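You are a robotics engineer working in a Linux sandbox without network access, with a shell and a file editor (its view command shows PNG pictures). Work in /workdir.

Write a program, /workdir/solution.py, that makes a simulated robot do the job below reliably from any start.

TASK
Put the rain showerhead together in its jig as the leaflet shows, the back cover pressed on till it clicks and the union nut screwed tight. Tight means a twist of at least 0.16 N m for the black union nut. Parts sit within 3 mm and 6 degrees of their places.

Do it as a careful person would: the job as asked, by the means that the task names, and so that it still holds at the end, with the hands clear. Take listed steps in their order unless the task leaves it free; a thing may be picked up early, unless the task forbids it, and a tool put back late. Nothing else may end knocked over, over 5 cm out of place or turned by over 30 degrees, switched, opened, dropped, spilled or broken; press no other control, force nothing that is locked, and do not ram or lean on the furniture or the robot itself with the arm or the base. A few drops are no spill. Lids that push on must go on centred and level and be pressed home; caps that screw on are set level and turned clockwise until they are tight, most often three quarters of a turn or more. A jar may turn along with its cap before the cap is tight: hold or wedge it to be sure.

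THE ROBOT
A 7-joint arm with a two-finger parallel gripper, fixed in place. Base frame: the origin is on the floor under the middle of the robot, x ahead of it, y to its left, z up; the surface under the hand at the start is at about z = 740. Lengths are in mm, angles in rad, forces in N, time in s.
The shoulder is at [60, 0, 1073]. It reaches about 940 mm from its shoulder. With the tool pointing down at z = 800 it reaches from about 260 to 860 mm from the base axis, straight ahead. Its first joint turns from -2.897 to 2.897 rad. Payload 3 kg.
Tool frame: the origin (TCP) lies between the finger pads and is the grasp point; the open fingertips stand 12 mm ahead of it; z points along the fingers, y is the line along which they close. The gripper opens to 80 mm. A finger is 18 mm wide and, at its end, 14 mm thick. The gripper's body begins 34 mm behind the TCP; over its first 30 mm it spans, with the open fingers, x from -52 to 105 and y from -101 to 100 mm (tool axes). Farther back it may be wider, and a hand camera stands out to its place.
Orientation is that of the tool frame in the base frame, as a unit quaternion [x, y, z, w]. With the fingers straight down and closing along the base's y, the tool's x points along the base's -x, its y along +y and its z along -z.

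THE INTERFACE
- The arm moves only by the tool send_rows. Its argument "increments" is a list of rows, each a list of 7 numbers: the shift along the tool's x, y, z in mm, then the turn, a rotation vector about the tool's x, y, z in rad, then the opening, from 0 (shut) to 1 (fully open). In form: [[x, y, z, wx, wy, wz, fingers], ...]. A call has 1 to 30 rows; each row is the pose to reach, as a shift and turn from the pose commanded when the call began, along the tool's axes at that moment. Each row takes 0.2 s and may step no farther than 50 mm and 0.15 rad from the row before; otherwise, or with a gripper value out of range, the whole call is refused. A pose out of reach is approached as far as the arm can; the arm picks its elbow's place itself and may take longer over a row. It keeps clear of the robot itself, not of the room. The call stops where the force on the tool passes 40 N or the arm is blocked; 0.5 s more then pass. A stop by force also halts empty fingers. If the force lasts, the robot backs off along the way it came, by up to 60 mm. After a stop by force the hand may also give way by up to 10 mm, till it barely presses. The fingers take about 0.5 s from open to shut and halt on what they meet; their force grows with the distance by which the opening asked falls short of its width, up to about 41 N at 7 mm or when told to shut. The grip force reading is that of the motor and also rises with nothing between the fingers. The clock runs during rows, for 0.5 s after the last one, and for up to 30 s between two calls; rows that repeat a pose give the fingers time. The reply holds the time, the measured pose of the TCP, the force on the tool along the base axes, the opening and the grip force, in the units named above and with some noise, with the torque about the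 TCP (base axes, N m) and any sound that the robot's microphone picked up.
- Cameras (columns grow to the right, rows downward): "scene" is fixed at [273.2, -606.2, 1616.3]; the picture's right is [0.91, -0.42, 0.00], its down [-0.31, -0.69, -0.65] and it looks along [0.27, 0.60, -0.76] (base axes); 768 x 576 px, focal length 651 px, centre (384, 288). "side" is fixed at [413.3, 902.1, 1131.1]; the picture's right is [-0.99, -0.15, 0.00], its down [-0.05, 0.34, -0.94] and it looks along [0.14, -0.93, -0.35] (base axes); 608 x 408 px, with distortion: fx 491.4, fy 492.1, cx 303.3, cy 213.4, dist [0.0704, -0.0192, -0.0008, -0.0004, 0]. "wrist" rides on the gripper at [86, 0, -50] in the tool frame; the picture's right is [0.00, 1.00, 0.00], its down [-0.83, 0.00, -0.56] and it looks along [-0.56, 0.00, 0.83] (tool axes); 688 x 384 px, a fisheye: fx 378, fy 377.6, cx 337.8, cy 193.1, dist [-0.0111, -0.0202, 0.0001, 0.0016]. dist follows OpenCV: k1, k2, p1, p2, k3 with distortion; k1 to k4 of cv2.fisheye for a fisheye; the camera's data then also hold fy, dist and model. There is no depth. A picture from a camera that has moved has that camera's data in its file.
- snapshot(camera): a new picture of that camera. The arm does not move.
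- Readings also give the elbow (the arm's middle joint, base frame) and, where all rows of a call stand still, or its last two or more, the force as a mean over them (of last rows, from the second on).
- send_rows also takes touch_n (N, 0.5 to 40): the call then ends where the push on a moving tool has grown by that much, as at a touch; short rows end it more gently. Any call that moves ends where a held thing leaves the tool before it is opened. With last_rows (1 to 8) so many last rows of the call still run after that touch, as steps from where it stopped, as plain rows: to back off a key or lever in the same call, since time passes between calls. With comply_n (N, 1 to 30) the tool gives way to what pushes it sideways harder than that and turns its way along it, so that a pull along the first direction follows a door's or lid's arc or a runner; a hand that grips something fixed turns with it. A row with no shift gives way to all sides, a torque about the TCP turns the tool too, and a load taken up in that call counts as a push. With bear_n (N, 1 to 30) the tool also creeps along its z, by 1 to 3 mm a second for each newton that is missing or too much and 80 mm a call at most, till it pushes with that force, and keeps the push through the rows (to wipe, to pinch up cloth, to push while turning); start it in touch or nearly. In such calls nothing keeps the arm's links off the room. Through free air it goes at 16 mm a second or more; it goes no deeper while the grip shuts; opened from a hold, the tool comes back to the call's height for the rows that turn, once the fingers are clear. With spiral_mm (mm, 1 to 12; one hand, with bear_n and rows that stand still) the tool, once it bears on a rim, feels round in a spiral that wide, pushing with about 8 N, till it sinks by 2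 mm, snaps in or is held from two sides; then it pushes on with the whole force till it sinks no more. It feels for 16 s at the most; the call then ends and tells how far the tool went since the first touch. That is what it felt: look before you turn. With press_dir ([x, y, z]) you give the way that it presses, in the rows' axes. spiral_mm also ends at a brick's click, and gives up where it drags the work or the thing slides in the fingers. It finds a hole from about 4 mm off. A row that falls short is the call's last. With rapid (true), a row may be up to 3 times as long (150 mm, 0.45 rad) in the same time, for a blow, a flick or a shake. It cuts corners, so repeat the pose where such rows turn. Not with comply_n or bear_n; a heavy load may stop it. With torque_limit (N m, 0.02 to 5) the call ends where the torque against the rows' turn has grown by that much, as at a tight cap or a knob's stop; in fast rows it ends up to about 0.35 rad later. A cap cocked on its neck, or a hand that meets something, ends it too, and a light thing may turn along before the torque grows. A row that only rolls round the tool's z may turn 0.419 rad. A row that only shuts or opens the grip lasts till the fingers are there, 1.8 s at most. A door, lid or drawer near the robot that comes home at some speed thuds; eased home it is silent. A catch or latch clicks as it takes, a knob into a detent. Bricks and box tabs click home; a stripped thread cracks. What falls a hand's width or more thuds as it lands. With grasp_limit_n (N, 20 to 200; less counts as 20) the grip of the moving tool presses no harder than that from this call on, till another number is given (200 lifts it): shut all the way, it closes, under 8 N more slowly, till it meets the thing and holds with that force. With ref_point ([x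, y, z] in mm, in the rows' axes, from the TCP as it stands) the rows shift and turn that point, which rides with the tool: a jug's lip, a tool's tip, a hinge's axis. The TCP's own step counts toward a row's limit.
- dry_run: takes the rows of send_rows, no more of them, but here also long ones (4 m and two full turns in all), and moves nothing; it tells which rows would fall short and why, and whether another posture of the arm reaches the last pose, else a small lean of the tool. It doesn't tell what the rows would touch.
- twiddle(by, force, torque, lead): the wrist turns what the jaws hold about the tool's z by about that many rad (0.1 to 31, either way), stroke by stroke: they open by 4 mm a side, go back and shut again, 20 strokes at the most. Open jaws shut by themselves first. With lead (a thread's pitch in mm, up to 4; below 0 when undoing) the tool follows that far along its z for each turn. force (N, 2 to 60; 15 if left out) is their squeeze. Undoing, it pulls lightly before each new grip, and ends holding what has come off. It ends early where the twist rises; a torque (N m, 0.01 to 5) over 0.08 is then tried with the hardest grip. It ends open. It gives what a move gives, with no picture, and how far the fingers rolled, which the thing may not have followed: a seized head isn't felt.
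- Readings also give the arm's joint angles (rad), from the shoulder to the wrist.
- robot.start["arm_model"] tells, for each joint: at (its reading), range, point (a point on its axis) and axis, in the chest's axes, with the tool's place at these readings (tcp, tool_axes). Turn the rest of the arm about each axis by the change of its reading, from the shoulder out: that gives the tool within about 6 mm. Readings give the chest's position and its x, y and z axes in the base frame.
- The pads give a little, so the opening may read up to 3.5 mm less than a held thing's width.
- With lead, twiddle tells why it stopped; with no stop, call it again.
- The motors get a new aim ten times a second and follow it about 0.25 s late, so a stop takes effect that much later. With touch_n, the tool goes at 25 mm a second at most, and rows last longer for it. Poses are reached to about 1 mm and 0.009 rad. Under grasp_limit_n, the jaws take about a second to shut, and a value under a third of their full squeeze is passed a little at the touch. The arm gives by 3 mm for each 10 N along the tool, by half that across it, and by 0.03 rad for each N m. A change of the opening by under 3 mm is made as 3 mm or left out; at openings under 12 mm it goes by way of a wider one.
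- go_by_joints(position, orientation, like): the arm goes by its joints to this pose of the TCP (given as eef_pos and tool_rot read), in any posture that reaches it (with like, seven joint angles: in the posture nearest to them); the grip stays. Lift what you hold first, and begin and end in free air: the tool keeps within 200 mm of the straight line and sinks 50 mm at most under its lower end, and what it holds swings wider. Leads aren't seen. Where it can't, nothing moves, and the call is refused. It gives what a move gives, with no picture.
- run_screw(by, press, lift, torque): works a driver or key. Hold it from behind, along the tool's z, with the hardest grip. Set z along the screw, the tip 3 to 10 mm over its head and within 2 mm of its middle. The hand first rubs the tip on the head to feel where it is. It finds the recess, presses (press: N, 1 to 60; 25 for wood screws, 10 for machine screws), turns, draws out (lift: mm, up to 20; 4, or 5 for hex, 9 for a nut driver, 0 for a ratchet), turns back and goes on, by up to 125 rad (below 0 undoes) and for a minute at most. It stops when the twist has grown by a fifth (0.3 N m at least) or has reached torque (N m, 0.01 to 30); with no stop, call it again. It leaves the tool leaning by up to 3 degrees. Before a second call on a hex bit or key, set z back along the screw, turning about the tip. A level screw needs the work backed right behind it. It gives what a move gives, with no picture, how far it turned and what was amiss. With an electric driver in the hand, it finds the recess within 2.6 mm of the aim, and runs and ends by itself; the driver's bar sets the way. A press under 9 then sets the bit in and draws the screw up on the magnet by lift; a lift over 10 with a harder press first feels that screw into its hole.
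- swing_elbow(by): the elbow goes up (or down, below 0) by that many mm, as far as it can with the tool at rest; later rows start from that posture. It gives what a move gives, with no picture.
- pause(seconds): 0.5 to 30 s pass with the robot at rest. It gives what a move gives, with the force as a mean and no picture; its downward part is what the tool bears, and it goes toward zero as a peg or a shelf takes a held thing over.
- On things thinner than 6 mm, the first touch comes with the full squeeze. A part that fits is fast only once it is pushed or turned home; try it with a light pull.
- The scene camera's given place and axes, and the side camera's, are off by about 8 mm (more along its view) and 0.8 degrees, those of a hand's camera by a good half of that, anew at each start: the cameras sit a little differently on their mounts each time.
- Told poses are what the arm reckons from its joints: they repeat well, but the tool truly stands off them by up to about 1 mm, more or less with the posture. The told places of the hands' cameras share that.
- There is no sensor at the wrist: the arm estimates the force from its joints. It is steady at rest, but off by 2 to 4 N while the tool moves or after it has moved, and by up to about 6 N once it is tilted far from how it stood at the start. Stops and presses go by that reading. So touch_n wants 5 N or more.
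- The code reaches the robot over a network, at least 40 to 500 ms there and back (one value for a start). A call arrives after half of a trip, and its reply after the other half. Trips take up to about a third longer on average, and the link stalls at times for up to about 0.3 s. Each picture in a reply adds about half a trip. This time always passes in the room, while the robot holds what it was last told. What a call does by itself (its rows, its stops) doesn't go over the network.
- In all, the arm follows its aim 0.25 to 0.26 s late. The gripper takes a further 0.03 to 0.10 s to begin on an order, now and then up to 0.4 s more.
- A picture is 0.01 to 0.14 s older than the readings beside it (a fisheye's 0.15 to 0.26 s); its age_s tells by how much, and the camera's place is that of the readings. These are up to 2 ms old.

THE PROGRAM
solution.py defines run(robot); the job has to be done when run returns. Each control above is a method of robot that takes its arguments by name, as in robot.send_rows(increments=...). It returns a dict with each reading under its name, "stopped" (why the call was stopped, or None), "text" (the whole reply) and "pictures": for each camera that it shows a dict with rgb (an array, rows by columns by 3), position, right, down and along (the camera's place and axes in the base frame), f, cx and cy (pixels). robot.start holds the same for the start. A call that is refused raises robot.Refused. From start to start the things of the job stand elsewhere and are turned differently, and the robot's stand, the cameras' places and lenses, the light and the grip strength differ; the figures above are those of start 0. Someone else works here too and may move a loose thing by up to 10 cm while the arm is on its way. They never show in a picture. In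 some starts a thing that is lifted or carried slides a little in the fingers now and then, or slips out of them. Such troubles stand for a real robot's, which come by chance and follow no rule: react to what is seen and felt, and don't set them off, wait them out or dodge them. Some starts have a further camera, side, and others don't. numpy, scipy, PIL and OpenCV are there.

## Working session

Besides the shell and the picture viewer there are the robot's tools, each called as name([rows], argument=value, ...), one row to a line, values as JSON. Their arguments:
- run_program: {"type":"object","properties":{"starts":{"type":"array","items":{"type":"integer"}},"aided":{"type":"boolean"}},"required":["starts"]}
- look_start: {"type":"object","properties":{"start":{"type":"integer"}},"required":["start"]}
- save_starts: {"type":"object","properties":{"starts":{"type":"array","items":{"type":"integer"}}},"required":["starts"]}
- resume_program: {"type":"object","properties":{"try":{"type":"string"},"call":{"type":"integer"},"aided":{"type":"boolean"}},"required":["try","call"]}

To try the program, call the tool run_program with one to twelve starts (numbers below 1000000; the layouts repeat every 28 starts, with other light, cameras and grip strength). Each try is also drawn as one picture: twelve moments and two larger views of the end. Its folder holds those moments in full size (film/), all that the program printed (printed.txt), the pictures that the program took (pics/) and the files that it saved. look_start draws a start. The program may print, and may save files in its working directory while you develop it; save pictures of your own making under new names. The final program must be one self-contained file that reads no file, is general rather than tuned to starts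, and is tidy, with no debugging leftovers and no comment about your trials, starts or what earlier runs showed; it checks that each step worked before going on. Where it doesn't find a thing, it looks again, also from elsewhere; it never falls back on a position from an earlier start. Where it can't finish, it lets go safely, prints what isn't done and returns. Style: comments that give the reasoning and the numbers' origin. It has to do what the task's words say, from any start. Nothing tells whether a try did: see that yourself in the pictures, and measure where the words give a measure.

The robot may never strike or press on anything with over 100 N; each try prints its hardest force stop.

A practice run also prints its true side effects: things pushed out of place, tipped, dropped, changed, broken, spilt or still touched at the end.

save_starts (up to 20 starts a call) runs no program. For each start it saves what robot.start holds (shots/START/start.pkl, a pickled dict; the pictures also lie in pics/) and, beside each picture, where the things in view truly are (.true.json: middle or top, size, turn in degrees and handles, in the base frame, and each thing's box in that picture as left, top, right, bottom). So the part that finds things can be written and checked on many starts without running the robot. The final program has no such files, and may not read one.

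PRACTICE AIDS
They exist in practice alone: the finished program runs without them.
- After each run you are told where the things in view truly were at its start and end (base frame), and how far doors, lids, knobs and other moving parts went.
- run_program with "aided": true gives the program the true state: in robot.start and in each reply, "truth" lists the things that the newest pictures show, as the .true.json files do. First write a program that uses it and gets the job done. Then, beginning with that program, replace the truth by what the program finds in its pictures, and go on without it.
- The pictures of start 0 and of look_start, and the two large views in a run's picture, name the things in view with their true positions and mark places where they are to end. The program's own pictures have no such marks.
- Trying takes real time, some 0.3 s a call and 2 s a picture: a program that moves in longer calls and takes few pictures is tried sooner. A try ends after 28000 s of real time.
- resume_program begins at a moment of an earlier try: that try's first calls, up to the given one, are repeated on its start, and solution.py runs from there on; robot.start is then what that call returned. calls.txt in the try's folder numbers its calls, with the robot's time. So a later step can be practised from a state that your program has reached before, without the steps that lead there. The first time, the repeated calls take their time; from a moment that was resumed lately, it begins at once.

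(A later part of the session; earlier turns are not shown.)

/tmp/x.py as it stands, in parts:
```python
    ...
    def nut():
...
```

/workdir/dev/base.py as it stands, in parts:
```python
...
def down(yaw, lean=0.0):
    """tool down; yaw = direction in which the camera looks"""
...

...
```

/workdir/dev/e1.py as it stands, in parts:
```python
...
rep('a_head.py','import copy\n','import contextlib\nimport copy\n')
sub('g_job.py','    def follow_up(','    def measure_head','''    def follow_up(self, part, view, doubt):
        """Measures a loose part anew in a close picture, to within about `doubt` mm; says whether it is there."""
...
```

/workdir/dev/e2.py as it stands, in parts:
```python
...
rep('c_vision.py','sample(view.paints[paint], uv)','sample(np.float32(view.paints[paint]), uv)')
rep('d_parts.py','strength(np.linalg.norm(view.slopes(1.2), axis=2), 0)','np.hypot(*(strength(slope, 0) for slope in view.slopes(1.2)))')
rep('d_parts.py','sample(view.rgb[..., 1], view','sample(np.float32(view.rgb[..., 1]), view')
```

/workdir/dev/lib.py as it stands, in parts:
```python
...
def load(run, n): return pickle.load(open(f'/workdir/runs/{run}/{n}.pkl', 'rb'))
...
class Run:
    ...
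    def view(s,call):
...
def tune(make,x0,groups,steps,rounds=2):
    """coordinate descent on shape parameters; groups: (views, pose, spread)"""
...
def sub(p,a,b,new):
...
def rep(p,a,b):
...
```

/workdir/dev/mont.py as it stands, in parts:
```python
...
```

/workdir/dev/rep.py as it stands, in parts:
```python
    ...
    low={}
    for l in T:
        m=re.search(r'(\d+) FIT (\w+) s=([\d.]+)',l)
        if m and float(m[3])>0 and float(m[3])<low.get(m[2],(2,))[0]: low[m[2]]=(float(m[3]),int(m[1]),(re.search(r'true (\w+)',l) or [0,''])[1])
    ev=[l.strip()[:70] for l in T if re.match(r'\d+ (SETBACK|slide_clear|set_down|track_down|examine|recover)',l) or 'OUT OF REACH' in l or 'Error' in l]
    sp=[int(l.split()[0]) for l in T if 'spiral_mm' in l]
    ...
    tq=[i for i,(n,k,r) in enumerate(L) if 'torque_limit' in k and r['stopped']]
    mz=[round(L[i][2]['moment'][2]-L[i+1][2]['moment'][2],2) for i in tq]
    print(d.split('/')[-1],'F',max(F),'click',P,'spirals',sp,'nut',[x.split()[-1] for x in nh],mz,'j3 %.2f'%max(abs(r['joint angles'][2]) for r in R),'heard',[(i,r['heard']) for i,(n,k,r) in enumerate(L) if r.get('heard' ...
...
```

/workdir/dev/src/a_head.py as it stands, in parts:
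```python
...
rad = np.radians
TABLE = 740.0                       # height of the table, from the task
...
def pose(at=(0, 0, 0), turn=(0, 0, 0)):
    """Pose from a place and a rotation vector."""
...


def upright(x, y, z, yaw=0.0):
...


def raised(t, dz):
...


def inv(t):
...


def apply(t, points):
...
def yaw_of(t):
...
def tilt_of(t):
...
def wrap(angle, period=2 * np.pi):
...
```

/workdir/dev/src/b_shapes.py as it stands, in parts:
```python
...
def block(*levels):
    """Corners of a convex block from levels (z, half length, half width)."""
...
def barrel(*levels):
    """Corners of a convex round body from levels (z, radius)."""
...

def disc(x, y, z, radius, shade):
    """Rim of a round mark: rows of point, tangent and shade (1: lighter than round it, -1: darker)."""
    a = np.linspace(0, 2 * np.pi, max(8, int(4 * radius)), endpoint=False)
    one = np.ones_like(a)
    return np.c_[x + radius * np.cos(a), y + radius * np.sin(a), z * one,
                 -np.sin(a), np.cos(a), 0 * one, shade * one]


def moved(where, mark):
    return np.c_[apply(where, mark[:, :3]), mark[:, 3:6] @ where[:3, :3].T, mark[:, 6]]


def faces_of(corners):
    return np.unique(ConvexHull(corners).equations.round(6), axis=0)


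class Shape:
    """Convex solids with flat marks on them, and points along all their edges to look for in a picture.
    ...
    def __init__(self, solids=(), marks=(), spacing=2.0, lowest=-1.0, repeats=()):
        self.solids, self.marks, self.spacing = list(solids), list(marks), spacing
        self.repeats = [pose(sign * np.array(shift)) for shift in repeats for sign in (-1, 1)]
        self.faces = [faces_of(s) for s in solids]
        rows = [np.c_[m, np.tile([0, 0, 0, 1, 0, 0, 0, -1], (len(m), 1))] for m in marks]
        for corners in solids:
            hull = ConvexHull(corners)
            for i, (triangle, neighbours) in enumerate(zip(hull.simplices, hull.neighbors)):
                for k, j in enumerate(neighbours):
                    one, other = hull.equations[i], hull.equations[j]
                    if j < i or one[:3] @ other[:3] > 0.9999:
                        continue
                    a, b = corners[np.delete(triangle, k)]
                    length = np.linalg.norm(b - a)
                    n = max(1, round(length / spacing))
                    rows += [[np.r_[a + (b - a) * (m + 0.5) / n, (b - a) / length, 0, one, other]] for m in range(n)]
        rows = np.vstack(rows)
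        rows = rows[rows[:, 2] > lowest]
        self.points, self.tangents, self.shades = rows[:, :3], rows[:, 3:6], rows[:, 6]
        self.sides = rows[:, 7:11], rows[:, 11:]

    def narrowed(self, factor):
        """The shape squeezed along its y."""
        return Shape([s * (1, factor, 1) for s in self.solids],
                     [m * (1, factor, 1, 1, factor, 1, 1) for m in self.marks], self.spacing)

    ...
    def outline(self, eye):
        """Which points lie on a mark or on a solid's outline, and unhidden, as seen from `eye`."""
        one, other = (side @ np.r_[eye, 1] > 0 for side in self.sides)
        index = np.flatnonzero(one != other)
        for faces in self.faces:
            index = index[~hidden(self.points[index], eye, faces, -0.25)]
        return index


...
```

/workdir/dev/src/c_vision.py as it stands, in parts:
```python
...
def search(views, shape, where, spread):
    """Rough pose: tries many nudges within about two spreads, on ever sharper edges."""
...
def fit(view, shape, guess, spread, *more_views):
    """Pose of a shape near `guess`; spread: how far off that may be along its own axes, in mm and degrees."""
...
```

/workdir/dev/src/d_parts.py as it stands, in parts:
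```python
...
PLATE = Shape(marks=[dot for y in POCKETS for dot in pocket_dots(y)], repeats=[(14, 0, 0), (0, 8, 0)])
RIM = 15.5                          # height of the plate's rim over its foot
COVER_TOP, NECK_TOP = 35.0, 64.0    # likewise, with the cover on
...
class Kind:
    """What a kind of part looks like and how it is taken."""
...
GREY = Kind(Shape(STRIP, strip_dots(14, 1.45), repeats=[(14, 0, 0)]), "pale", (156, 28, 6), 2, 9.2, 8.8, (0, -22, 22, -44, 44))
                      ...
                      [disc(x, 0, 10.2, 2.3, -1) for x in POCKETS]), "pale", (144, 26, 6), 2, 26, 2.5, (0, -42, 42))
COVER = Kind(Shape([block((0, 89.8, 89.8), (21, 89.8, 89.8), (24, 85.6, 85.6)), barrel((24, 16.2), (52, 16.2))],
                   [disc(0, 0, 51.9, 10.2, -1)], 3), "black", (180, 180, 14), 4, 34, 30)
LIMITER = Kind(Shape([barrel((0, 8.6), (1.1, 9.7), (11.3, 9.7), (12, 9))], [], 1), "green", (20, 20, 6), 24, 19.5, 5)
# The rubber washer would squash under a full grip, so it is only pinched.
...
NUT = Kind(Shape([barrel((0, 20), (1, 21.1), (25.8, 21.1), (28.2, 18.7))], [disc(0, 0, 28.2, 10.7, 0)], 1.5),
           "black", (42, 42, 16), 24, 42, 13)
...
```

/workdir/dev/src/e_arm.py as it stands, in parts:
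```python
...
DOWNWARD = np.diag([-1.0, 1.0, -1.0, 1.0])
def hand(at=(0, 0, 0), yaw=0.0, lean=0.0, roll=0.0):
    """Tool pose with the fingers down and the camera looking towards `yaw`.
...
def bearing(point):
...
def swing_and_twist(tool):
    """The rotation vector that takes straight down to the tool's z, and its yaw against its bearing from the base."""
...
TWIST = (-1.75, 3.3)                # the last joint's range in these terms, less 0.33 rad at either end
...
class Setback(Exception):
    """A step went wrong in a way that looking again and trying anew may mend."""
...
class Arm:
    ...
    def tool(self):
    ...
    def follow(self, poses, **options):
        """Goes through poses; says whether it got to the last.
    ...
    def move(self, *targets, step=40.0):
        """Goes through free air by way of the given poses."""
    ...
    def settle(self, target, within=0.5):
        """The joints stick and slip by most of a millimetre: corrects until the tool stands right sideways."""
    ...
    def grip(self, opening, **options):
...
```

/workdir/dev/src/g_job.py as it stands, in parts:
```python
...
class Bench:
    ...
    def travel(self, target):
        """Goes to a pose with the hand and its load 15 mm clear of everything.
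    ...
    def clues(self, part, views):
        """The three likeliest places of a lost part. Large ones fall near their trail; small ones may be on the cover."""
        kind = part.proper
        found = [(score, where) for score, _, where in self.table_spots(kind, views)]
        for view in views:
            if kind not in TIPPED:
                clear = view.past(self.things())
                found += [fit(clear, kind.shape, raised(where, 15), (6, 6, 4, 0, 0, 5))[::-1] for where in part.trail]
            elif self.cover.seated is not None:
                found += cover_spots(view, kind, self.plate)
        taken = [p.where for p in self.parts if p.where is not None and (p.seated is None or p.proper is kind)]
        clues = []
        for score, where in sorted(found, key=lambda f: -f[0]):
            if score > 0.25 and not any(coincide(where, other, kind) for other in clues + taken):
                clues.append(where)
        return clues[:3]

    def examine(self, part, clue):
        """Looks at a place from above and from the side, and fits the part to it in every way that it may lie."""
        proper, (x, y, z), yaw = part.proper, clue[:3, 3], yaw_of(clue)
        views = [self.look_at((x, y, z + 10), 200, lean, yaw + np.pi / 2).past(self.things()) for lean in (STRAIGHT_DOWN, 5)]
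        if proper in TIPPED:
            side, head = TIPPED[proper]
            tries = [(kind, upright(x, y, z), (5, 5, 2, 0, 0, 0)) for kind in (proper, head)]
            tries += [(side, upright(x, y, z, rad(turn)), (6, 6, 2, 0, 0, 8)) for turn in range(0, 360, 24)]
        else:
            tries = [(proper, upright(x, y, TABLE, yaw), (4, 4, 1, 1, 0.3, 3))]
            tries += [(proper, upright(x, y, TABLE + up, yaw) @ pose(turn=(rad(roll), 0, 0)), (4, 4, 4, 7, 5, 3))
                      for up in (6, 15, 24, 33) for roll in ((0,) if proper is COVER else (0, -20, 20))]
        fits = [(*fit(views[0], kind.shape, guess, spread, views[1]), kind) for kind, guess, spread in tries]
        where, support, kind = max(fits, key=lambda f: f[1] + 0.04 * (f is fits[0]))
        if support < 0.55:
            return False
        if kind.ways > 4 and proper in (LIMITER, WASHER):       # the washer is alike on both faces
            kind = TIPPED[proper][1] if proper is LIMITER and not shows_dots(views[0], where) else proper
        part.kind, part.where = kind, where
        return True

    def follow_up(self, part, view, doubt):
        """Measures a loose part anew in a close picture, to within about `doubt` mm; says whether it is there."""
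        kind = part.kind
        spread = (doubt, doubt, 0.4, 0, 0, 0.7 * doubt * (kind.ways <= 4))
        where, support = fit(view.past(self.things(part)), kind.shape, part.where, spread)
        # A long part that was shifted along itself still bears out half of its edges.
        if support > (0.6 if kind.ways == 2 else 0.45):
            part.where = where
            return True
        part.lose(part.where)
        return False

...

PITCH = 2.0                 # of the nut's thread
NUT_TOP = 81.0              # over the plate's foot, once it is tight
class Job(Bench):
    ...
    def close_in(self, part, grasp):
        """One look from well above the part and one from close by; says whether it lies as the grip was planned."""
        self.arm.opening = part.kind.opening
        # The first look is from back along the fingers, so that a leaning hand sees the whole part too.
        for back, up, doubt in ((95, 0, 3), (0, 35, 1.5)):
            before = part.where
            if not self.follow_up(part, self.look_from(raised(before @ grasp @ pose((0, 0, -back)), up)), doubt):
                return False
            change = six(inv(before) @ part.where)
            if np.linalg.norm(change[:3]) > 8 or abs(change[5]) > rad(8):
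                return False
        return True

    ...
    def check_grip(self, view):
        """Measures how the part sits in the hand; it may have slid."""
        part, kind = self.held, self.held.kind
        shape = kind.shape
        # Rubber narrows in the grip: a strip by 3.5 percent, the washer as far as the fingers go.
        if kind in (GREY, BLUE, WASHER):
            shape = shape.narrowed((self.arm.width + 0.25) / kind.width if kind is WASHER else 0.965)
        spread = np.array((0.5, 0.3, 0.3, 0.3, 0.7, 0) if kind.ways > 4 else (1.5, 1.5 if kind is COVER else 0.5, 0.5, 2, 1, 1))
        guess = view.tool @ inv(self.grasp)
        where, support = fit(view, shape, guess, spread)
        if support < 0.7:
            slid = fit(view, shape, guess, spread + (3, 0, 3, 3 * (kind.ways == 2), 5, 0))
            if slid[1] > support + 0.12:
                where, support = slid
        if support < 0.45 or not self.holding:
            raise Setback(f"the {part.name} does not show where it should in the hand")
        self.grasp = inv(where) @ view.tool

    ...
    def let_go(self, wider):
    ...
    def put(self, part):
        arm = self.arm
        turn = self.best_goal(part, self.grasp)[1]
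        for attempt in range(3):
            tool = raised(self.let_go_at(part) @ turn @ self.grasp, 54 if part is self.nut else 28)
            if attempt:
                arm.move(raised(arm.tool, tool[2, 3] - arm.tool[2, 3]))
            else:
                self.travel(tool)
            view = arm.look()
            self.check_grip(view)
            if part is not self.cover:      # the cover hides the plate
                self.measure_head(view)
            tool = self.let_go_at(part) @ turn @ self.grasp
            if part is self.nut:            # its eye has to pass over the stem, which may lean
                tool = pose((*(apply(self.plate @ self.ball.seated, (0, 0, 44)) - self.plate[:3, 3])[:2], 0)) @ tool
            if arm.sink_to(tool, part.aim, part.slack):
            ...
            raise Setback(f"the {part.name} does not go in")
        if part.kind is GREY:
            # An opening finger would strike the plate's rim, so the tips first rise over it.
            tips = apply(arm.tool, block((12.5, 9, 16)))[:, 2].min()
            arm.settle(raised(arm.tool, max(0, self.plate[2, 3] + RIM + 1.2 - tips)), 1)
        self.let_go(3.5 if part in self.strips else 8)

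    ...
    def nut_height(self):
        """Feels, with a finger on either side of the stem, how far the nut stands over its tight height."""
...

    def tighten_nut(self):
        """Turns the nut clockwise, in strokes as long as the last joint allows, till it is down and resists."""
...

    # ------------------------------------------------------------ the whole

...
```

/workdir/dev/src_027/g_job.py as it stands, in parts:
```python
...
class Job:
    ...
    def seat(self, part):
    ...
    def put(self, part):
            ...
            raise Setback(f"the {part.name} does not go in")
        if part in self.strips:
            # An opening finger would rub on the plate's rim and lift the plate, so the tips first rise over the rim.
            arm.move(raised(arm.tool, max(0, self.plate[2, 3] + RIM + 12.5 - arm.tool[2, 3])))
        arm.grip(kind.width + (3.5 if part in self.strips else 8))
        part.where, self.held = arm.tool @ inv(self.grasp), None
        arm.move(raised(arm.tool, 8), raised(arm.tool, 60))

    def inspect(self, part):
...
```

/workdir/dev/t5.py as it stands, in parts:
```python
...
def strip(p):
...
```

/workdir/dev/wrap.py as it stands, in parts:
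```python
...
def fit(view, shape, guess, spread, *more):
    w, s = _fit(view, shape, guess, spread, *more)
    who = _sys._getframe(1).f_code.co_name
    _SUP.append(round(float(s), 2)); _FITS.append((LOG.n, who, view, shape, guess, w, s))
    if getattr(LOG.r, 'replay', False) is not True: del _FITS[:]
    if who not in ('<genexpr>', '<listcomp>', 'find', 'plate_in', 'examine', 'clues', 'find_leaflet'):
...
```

View /workdir/dev/o.png

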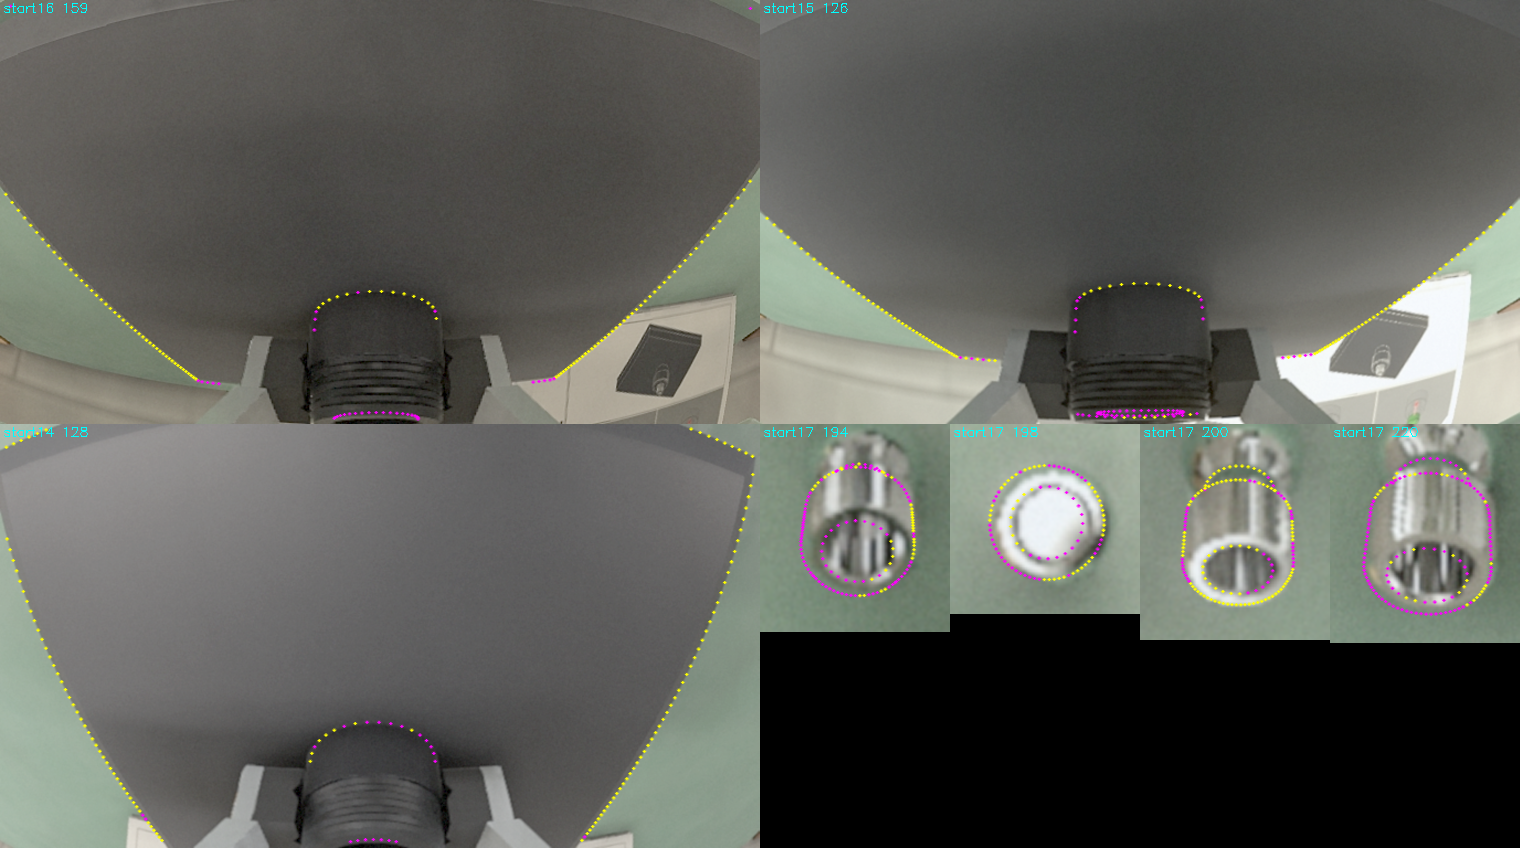

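```bash
cd /workdir/dev; cat > e3.py <<'E'
exec(open('lib.py').read())
rep('b_shapes.py','''        index = np.flatnonzero(one != other)
''','''        # A mark that is seen at under 15 degrees is too flat to be told.
        sight = eye - self.points
        steep = (sight * self.normals).sum(1) > 0.26 * np.linalg.norm(sight, axis=1)
        index = np.flatnonzero(np.where(self.normals.any(1), steep, one != other))
''')
sub('b_shapes.py','def disc(','def faces_of','''def disc(x, y, z, radius, shade):
    """Rim of a level round mark: rows of point, tangent, the face's normal and shade.

    The shade is 1 if the mark is lighter than what is round it, -1 if it is darker, and 0 if it may be either."""
    return np.array([(x + radius * np.cos(a), y + radius * np.sin(a), z, -np.sin(a), np.cos(a), 0, 0, 0, 1, shade)
                     for a in np.linspace(0, 2 * np.pi, max(8, int(4 * radius)), endpoint=False)])


def moved(where, mark):
    return np.c_[apply(where, mark[:, :3]), mark[:, 3:6] @ where[:3, :3].T, mark[:, 6:9] @ where[:3, :3].T, mark[:, 9]]


''')
rep('b_shapes.py','np.c_[m, np.tile([0, 0, 0, 1, 0, 0, 0, -1], (len(m), 1))]','np.c_[m, np.zeros((len(m), 8))]')
rep('b_shapes.py','''                    rows += [[np.r_[a + (b - a) * (m + 0.5) / n, (b - a) / length, 0, one, other]] for m in range(n)]''',
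'''                    rows += [[np.r_[a + (b - a) * (m + 0.5) / n, (b - a) / length, np.zeros(4), one, other]] for m in range(n)]''')
rep('b_shapes.py','''        self.points, self.tangents, self.shades = rows[:, :3], rows[:, 3:6], rows[:, 6]
        self.sides = rows[:, 7:11], rows[:, 11:]
''','''        self.points, self.tangents, self.normals, self.shades = rows[:, :3], rows[:, 3:6], rows[:, 6:9], rows[:, 9]
        self.sides = rows[:, 10:14], rows[:, 14:]       # the two faces that meet at a solid's edge
''')
rep('b_shapes.py','m * (1, factor, 1, 1, factor, 1, 1)','m * (1, factor, 1, 1, factor, 1, 1, 1, 1, 1)')
E
python e3.py; cat > t17.py <<'E'
exec(open('lib.py').read())
import re
G=[];H=[]
for d in sorted(glob.glob('/workdir/runs/02[78]_*')+glob.glob('/workdir/runs/030_*')):
    run=d.split('/')[-1]; R=Run(run); seen=set()
    for l in open(d+'/dev.txt'):
        m=re.match(r'\s+(\d+) FIT (follow_up|check_grip|inspect) s=([\d.]+).*true shower',l)
        if m and int(m[1]) not in seen and float(m[3])>.4:
            c=int(m[1]); seen.add(c); v=R.view(c); t=[t for t in v.truth if 'cover' in t['name']][0]
            v.paints=None
            w=upright(*t['centre'][:2],(t['centre'][2]-26.5+t['foot_top_z'][0]+t['foot_top_z'][1]-53)/3,rad(t['yaw']))
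            job=R.job(c)
            g=v.tool@inv(job.grasp) if m[2]=='check_grip' else None
            G.append((m[2],v,w,g))
pickle.dump(G,open('/tmp/G.pkl','wb')); print(len(G))
E
python t17.py; cat > t18.py <<'E'
exec(open('lib.py').read())
G=pickle.load(open('/tmp/G.pkl','rb'))
def make(x): return Shape([block((0,x[0],x[0]),(x[1],x[0],x[0]),(x[3],x[2],x[2])),barrel((x[3],x[4]),(x[5],x[4]))],[disc(0,0,x[5]-.1,x[6],-1)],3)
S=[g for g in G if g[0]=='check_grip'][::2]+[g for g in G if g[0]=='follow_up'][::5]+[g for g in G if g[0]=='inspect'][::4]
print(len(S))
groups=[([v],w,(.15,.15,.1,.1,.1,.5)) for _,v,w,g in S]
x,_=tune(make,[89.8,21,85.6,24,16.2,52,10.2],groups,[.3,.5,.6,.5,.4,.6,.3],2)
E
timeout 550 python t18.py
```

```text
84
27
-0.49151058761513217
-0.577 [89.8 20.5 78.4 24.  16.6 52.  10.2]
-0.592 [89.95 20.5  78.4  24.25 16.6  52.   10.05]
```

```bash
cd /workdir/dev; cat > t19.py <<'E'
exec(open('lib.py').read())
G=pickle.load(open('/tmp/G.pkl','rb'))
def make(x,crease=False):
    marks=[disc(0,0,x[5]-.1,x[6],-1)]
    if crease: marks+=[moved(upright(0,0,0,k*np.pi/2),np.array([(x[2],y,x[3],0,1,0,0,0,1,0) for y in range(-75,76,4)])) for k in range(4)]
    return Shape([block((0,x[0],x[0]),(x[1],x[0],x[0]),(x[3],x[2],x[2])),barrel((x[3],x[4]),(x[5],x[4]))],marks,3)
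def ev(sh,name,sp=(1.5,1.5,.5,2,1,1)):
    for kind in ('check_grip','follow_up','inspect'):
        E=[];S=[]
        for k,v,w,g in G:
            if k!=kind: continue
            if g is None: g=w@pose((1,-1,0)); s=(1.5,1.5,.4,0,0,1)
            else: s=sp
            f,sup=fit(v,sh,g,s); S.append(sup)
            d=(apply(f,(0,0,26))-apply(w,(0,0,26))); a=v.tool[:3,0]*(1,1,0); a/=np.linalg.norm(a)
            E.append((d@a,d@np.cross((0,0,1),a),d[2]))
        E=np.array(E); print(name,kind,len(E),'mean',E.mean(0),'sd',E.std(0),'max',abs(E).max(0),'sup',np.sort(S)[:4],np.mean(S).round(2),flush=True)
if __name__=='__main__':
    ev(make([89.8,21,85.6,24,16.2,52,10.2]),'old'); ev(make([89.95,20.5,78.4,24.25,16.6,52,10.05]),'new')
    S=[g for g in G if g[0]=='check_grip'][::2]+[g for g in G if g[0]=='follow_up'][::5]+[g for g in G if g[0]=='inspect'][::4]
    groups=[([v],w,(.4,.4,.2,.1,.1,.5)) for _,v,w,g in S]
    for w2 in (78,80,82,84):
        print(w2,end=' ');tune(lambda x:make(x,True),[89.95,20.5,w2,24.25,16.6,52,10.05],groups,[0]*7,0)
E
timeout 550 python t19.py
```

```text
old check_grip 25 mean [-0.71  0.05 -0.36] sd [1.87 0.68 1.05] max [5.89 1.54 3.98] sup [0.54 0.56 0.56 0.59] 0.76
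old follow_up 41 mean [ 0.02  0.   -0.11] sd [1.23 0.8  0.49] max [4.74 1.53 1.41] sup [0.37 0.52 0.57 0.6 ] 0.79
old inspect 18 mean [0.13 0.17 0.04] sd [1.19 0.75 0.35] max [3.02 1.8  0.7 ] sup [0.57 0.58 0.8  0.82] 0.84
new check_grip 25 mean [-0.55  0.08  0.32] sd [1.56 0.7  0.89] max [4.22 1.36 4.26] sup [0.46 0.69 0.74 0.82] 0.9
new follow_up 41 mean [-0.01  0.    0.2 ] sd [0.95 0.8  0.49] max [1.9  1.53 1.42] sup [0.6  0.63 0.71 0.8 ] 0.86
new inspect 18 mean [0.2  0.16 0.27] sd [1.26 0.75 0.34] max [2.88 1.77 0.81] sup [0.51 0.56 0.58 0.8 ] 0.81
78 -0.4809193377271505
80 -0.4909054408048807
82 -0.5158707028891525
84 -0.5659167892919181
```

```bash
cd /workdir/dev; cat > t20.py <<'E'
__name__='x'
exec(open('t19.py').read())
S=[g for g in G if g[0]=='check_grip'][::2]+[g for g in G if g[0]=='follow_up'][::5]+[g for g in G if g[0]=='inspect'][::4]
groups=[([v],w,(.3,.3,.15,.1,.1,.5)) for _,v,w,g in S]
x,_=tune(lambda x:make(x,True),[89.95,20.5,85,23.6,16.6,52,10.05],groups,[.2,.5,.5,.4,.3,.6,.3],2)
ev(make(x,True),'crease'); ev(make(x),'plain'); ev(make(x,True),'crease tight',(.8,.5,.5,1,1,1))
E
timeout 570 python t20.py
```

```text
-0.5477845346286746
-0.5836 [89.55 20.   86.   23.2  16.3  51.4  10.05]
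-0.6237 [90.05 20.   86.25 23.2  16.45 51.4  10.05]
crease check_grip 25 mean [-1.13  0.17  0.16] sd [1.58 0.82 0.94] max [3.86 1.57 3.68] sup [0.46 0.47 0.54 0.61] 0.74
crease follow_up 41 mean [0.26 0.04 0.51] sd [1.59 0.84 0.52] max [4.86 1.74 1.69] sup [0.52 0.52 0.53 0.54] 0.68
crease inspect 18 mean [-0.32  0.22  0.58] sd [1.34 0.74 0.43] max [2.71 1.73 1.3 ] sup [0.43 0.43 0.44 0.45] 0.61
plain check_grip 25 mean [-1.07  0.07  0.18] sd [2.02 0.75 1.06] max [6.63 1.49 4.53] sup [0.47 0.54 0.56 0.67] 0.79
plain follow_up 41 mean [-0.15  0.01  0.48] sd [1.2  0.79 0.49] max [4.16 1.54 1.67] sup [0.37 0.58 0.61 0.62] 0.77
plain inspect 18 mean [-0.05  0.16  0.58] sd [1.22 0.75 0.33] max [2.82 1.75 1.09] sup [0.54 0.57 0.57 0.61] 0.8
crease tight check_grip 25 mean [-0.92  0.13  0.15] sd [1.49 0.72 0.9 ] max [3.   1.49 3.44] sup [0.46 0.46 0.58 0.66] 0.73
crease tight follow_up 41 mean [0.26 0.04 0.51] sd [1.59 0.84 0.52] max [4.86 1.74 1.69] sup [0.52 0.52 0.53 0.54] 0.68
crease tight inspect 18 mean [-0.32  0.22  0.58] sd [1.34 0.74 0.43] max [2.71 1.73 1.3 ] sup [0.43 0.43 0.44 0.45] 0.61
```

```bash
cd /workdir/dev; cat > t20.py <<'E'
__name__='x'
exec(open('t19.py').read())
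sh=make([89.95,20.5,78.4,24.25,16.6,52,10.05])
for k,v,w,g in G:
    if k!='check_grip': continue
    a=v.tool[:3,0]*(1,1,0); a/=np.linalg.norm(a)
    def err(f):
        d=(apply(f,(0,0,26))-apply(w,(0,0,26))); return np.array((d@a,d@np.cross((0,0,1),a),d[2]))
    out=''
    for sp in ((1.5,1.5,.5,2,1,1),(.4,.4,.3,2,1,1)):
        f,s=fit(v,sh,g,sp); out+=f' | {err(f)} t{np.degrees(tilt_of(f)):.1f} {s:.2f}'
    t=[t for t in v.truth if 'cover' in t['name']][0]
    print(v.name,'lean %.0f'%np.degrees(tilt_of(v.tool@DOWNWARD)),t['tilt'],err(g),out)
E
timeout 570 python t20.py
```

```text
start1 135 lean 6 0 [-1.15 -0.86 -0.6 ]  | [-0.5  -0.88 -0.01] t0.2 0.94 | [-0.69 -1.03 -0.04] t0.2 0.94
start1 138 lean 6 0 [-1.41 -1.62 -0.17]  | [-0.78 -1.36  0.41] t0.4 0.98 | [-1.02 -1.8   0.39] t0.3 0.91
start10 165 lean 30 0 [-2.87  0.59 -1.35]  | [-3.7   1.   -0.24] t0.3 0.74 | [-3.16  0.77 -0.24] t0.2 0.68
start10 168 lean 30 0 [-3.14  0.2  -1.68]  | [-3.87  0.73 -0.58] t0.3 0.69 | [-3.49  0.36 -0.57] t0.3 0.69
start4 132 lean 18 0 [ 1.04  0.98 -1.13]  | [0.69 0.06 0.22] t0.2 0.92 | [0.87 0.82 0.12] t0.3 0.86
start4 135 lean 18 0 [ 0.85  0.3  -1.17]  | [ 0.22 -0.91  0.24] t0.3 0.97 | [0.6  0.1  0.08] t0.6 0.86
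start7 134 lean 0 0 [-0.54  0.86 -0.07]  | [-0.63  0.88  0.3 ] t0.2 0.98 | [-0.63  0.88  0.29] t0.2 0.98
start7 136 lean 0 0 [-0.58  0.4   0.14]  | [-0.69  0.13  0.46] t0.2 0.98 | [-0.69  0.21  0.45] t0.2 0.98
start8 133 lean 0 0 [-0.89  0.92 -0.71]  | [-0.78  0.87 -0.37] t0.1 0.90 | [-0.79  0.87 -0.38] t0.1 0.90
start8 136 lean 0 0 [-0.71  0.78 -0.18]  | [-0.53  0.77  0.18] t0.1 0.95 | [-0.54  0.77  0.17] t0.1 0.95
start9 141 lean 12 0 [-1.82 -0.99 -0.67]  | [-1.47 -0.71 -0.29] t0.4 0.82 | [-1.53 -0.77 -0.31] t0.5 0.83
start9 144 lean 12 0 [-2.17 -0.29 -0.27]  | [-0.84 -0.21  0.6 ] t0.3 0.99 | [-1.26 -0.32  0.56] t0.2 0.97
start11 131 lean 0 0 [-0.8   0.2  -0.28]  | [-1.   -0.23  0.13] t0.4 0.98 | [-1.   -0.04  0.13] t0.5 0.97
start3 129 lean 0 0 [1.11 0.05 5.56]  | [ 4.22 -0.82  4.26] t3.5 0.46 | [3.03 0.87 5.2 ] t4.7 0.29
start5 167 lean 0 0 [-1.82  0.43  3.7 ]  | [-2.01  0.19  0.9 ] t0.2 0.94 | [-0.43  0.63  2.54] t1.4 0.63
start6 127 lean 0 0 [-1.28  0.71 -0.05]  | [-1.07  0.79  0.19] t0.3 0.95 | [-1.08  0.75  0.19] t0.3 0.94
start12 138 lean 0 0 [-1.09 -0.15 -0.28]  | [-1.46 -0.02  0.51] t0.3 0.83 | [-1.37 -0.08  0.5 ] t0.3 0.84
start13 124 lean 0 0 [ 1.61  0.08 -0.05]  | [ 1.56 -0.11  0.29] t0.4 0.98 | [ 1.56 -0.1   0.29] t0.4 0.98
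start14 128 lean 0 0 [-0.03  0.77 -0.39]  | [ 0.02  1.12 -0.2 ] t0.3 0.91 | [ 0.01  0.94 -0.21] t0.4 0.97
start15 126 lean 24 0 [-2.12  1.09  0.3 ]  | [-2.08  0.96  0.61] t0.4 0.94 | [-2.1   0.98  0.61] t0.4 0.94
start16 159 lean 18 1 [-0.54  0.06 -1.12]  | [-0.58 -0.2  -0.56] t0.5 0.98 | [-0.58 -0.14 -0.57] t0.5 0.98
start16 180 lean 0 0 [ 0.08 -0.47 -0.92]  | [ 0.17 -0.73 -0.29] t0.3 0.98 | [ 0.17 -0.63 -0.3 ] t0.4 0.98
start17 137 lean 6 0 [ 0.16 -0.86  0.25]  | [ 0.08 -0.26  0.6 ] t0.7 0.95 | [ 0.06 -0.63  0.59] t0.6 0.93
start18 136 lean 18 0 [1.05 0.24 0.3 ]  | [0.51 0.4  0.6 ] t0.3 0.88 | [0.81 0.47 0.6 ] t0.3 0.88
start19 125 lean 0 0 [ 0.61  0.67 -0.23]  | [0.71 0.63 0.06] t0.2 0.96 | [0.7  0.59 0.06] t0.2 0.96
```

```bash
cd /workdir/dev; cat > e4.py <<'E'
exec(open('lib.py').read())
sub('d_parts.py','COVER = Kind(','LIMITER = ','''COVER = Kind(Shape([block((0, 90, 90), (20.5, 90, 90), (24.2, 78.4, 78.4)), barrel((24.2, 16.6), (52, 16.6))],
                   [disc(0, 0, 51.9, 10.05, -1)], 3), "black", (180, 180, 14), 4, 34, 30)
''')
sub('g_job.py','        guess = view.tool @ inv(self.grasp)\n        where, support = fit(view, shape, guess, spread)','        if support < 0.45 or not self.holding','''        guess = view.tool @ inv(self.grasp)
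        # It may sit as it was taken, have slid down, or have slid any way; the bolder guesses have to fit better.
        guesses = ((0, guess, spread), (0.06, raised(guess, -3), spread + (0, 0, 2.5, 0, 0, 0)),
                   (0.15, guess, spread + (3, 0, 3, 3 * (kind.ways == 2), 5, 0)))
        _, where, support = max(((doubt, *fit(view, shape, *g)) for doubt, *g in guesses), key=lambda f: f[2] - f[0])
''')
rep('g_job.py','''        # A long part that was shifted along itself still bears out half of its edges.
        if support > (0.6 if kind.ways == 2 else 0.45):''','''        # A long part that was shifted along itself still bears out half of its edges; chrome shows few from afar.
        if support > (0.6 if kind.ways == 2 else 0.3 if doubt > 2 else 0.45):''')
rep('g_job.py','((95, 0, 3), (0, 35, 1.5))','((95, 0, 3), (0, 35, 2))')
rep('g_job.py','''        part.kind, part.where = kind, where
        return True

    def follow_up''','''        rests = abs(where[2, 3] - z) < 3 and tilt_of(where) < rad(1.5)
        part.kind, part.where = kind, upright(*where[:2, 3], z, yaw_of(where)) if rests else where
        return True

    def follow_up''')
rep('g_job.py','''                found += [fit(clear, kind.shape, raised(where, 15), (6, 6, 4, 0, 0, 5))[::-1] for where in part.trail]
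''','''                fits = [fit(clear, kind.shape, raised(where, 15), (6, 6, 4, 0, 0, 5)) for where in part.trail]
                found += [(support, raised(where, TABLE - where[2, 3])) for where, support in fits]
''')
sub('g_job.py','        if part.kind is GREY:\n            # An opening','        self.let_go(3.5','''        if part in self.strips:
            # The fingers open by way of 17 mm. So that they strike nothing, the tips first rise
            # over the pocket's wall, or over the plate's rim beside a grey strip.
            rise = self.plate[2, 3] + (RIM if part.kind is GREY else WALL) + 1.2 - apply(arm.tool, block((12.5, 9, 16)))[:, 2].min()
            if rise > 0.4:
                arm.settle(raised(arm.tool, rise), 1)
''')
rep('d_parts.py','''RIM = 15.5                          # height of the plate's rim over its foot''','''WALL, RIM = 10.5, 15.5              # heights of the pockets' walls and of the rim over the plate's foot''')
sub('g_job.py','    def tighten_nut(','    # ------------------------------------------------------------ the whole','''    def turn_nut(self, height, angles):
        """Takes a fresh grip on the nut, `height` mm over its tight place, and turns it clockwise through the angles.

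        Returns how far it turned, and whether the twist stopped it."""
        arm = self.arm
        tool = hand(apply(self.plate, (0, 0, NUT_TOP + max(height, 0) - 7)), bearing(self.plate[:2, 3]) + TWIST[1])
        arm.grip(54)
        arm.move(raised(tool, arm.tool[2, 3] - tool[2, 3]))
        arm.settle(tool)
        arm.grip(0)
        if abs(arm.width - NUT.width) > 4:
            raise Setback("the union nut is not in the hand")
        # The limit is twice the 0.16 N m that is asked for, since the reading is off by up to 0.15 N m.
        free = arm.follow([tool @ pose((0, 0, LEAD * a), (0, 0, a)) for a in angles], torque_limit=0.35)
        turned, stopped = TWIST[1] - swing_and_twist(arm.tool)[1], not free and "torque" in str(arm.reading["stopped"])
        arm.grip(54)
        return turned, stopped

    def tighten_nut(self):
        """Turns the nut in strokes as long as the last joint allows, till it resists twice running and is down.

        Noise in the reading can end a stroke too, so a stop counts only if a short, slow stroke meets it again."""
        axis = apply(self.plate, (0, 0, NUT_TOP + 40))
        self.arm.opening = 54
        self.travel(hand(axis, bearing(axis) + TWIST[1]))
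        height = self.nut.seat[2] + 28 - NUT_TOP
        for _ in range(10):
            turned, stopped = self.turn_nut(height, np.arange(0.1, TWIST[1] - TWIST[0], 0.1))
            height -= LEAD * turned
            if stopped and self.turn_nut(height, np.arange(0.025, 0.5, 0.025))[1]:
                height = self.nut_height()
                if height < 2:
                    self.tight = True
                    return
        raise Setback("the union nut does not get tight")

''')
rep('g_job.py','''PITCH = 2.0                 # of the nut's thread''','''LEAD = 2.0 / (2 * np.pi)    # mm per rad of the nut's thread''')
E
python e4.py; ./build.sh; sed -i 's/m=re.search(r.(\\d+) FIT (\\w+) s=(\[\\d.\]+).,l)/&/' rep.py; python - <<'E'
s=open('/workdir/dev/wrap.py').read()
s=s.replace("""    who = _sys._getframe(1).f_code.co_name
""","""    who = _sys._getframe(1).f_code.co_name
    if who == '<genexpr>' and _sys._getframe(2).f_code.co_name == 'check_grip': who = 'check_grip'
""")
open('/workdir/dev/wrap.py','w').write(s)
s=open('/workdir/dev/rep.py').read()
s=s.replace("""    low={}
    for l in T:
        m=re.search(r'(\\d+) FIT (\\w+) s=([\\d.]+)',l)
        if m and""","""    low={}; top={}
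    for l in T:
        m=re.search(r'(\\d+) FIT check_grip s=([\\d.]+)',l)
        if m: top[m[1]]=max(top.get(m[1],0),float(m[2]))
    for l in T:
        m=re.search(r'(\\d+) FIT (\\w+) s=([\\d.]+)',l)
        if m and m[2]=='check_grip' and float(m[3])<top[m[1]]: continue
        if m and""")
s=s.replace("mz=[round(L[i][2]['moment'][2]-L[i+1][2]['moment'][2],2) for i in tq]","mz=[(i,int(re.search(r'row (\\d+)',L[i][2]['stopped'])[1])) for i in tq]")
open('/workdir/dev/rep.py','w').write(s)
E
./build.sh
```

```text
1568 solution.py
1569 solution.py
```

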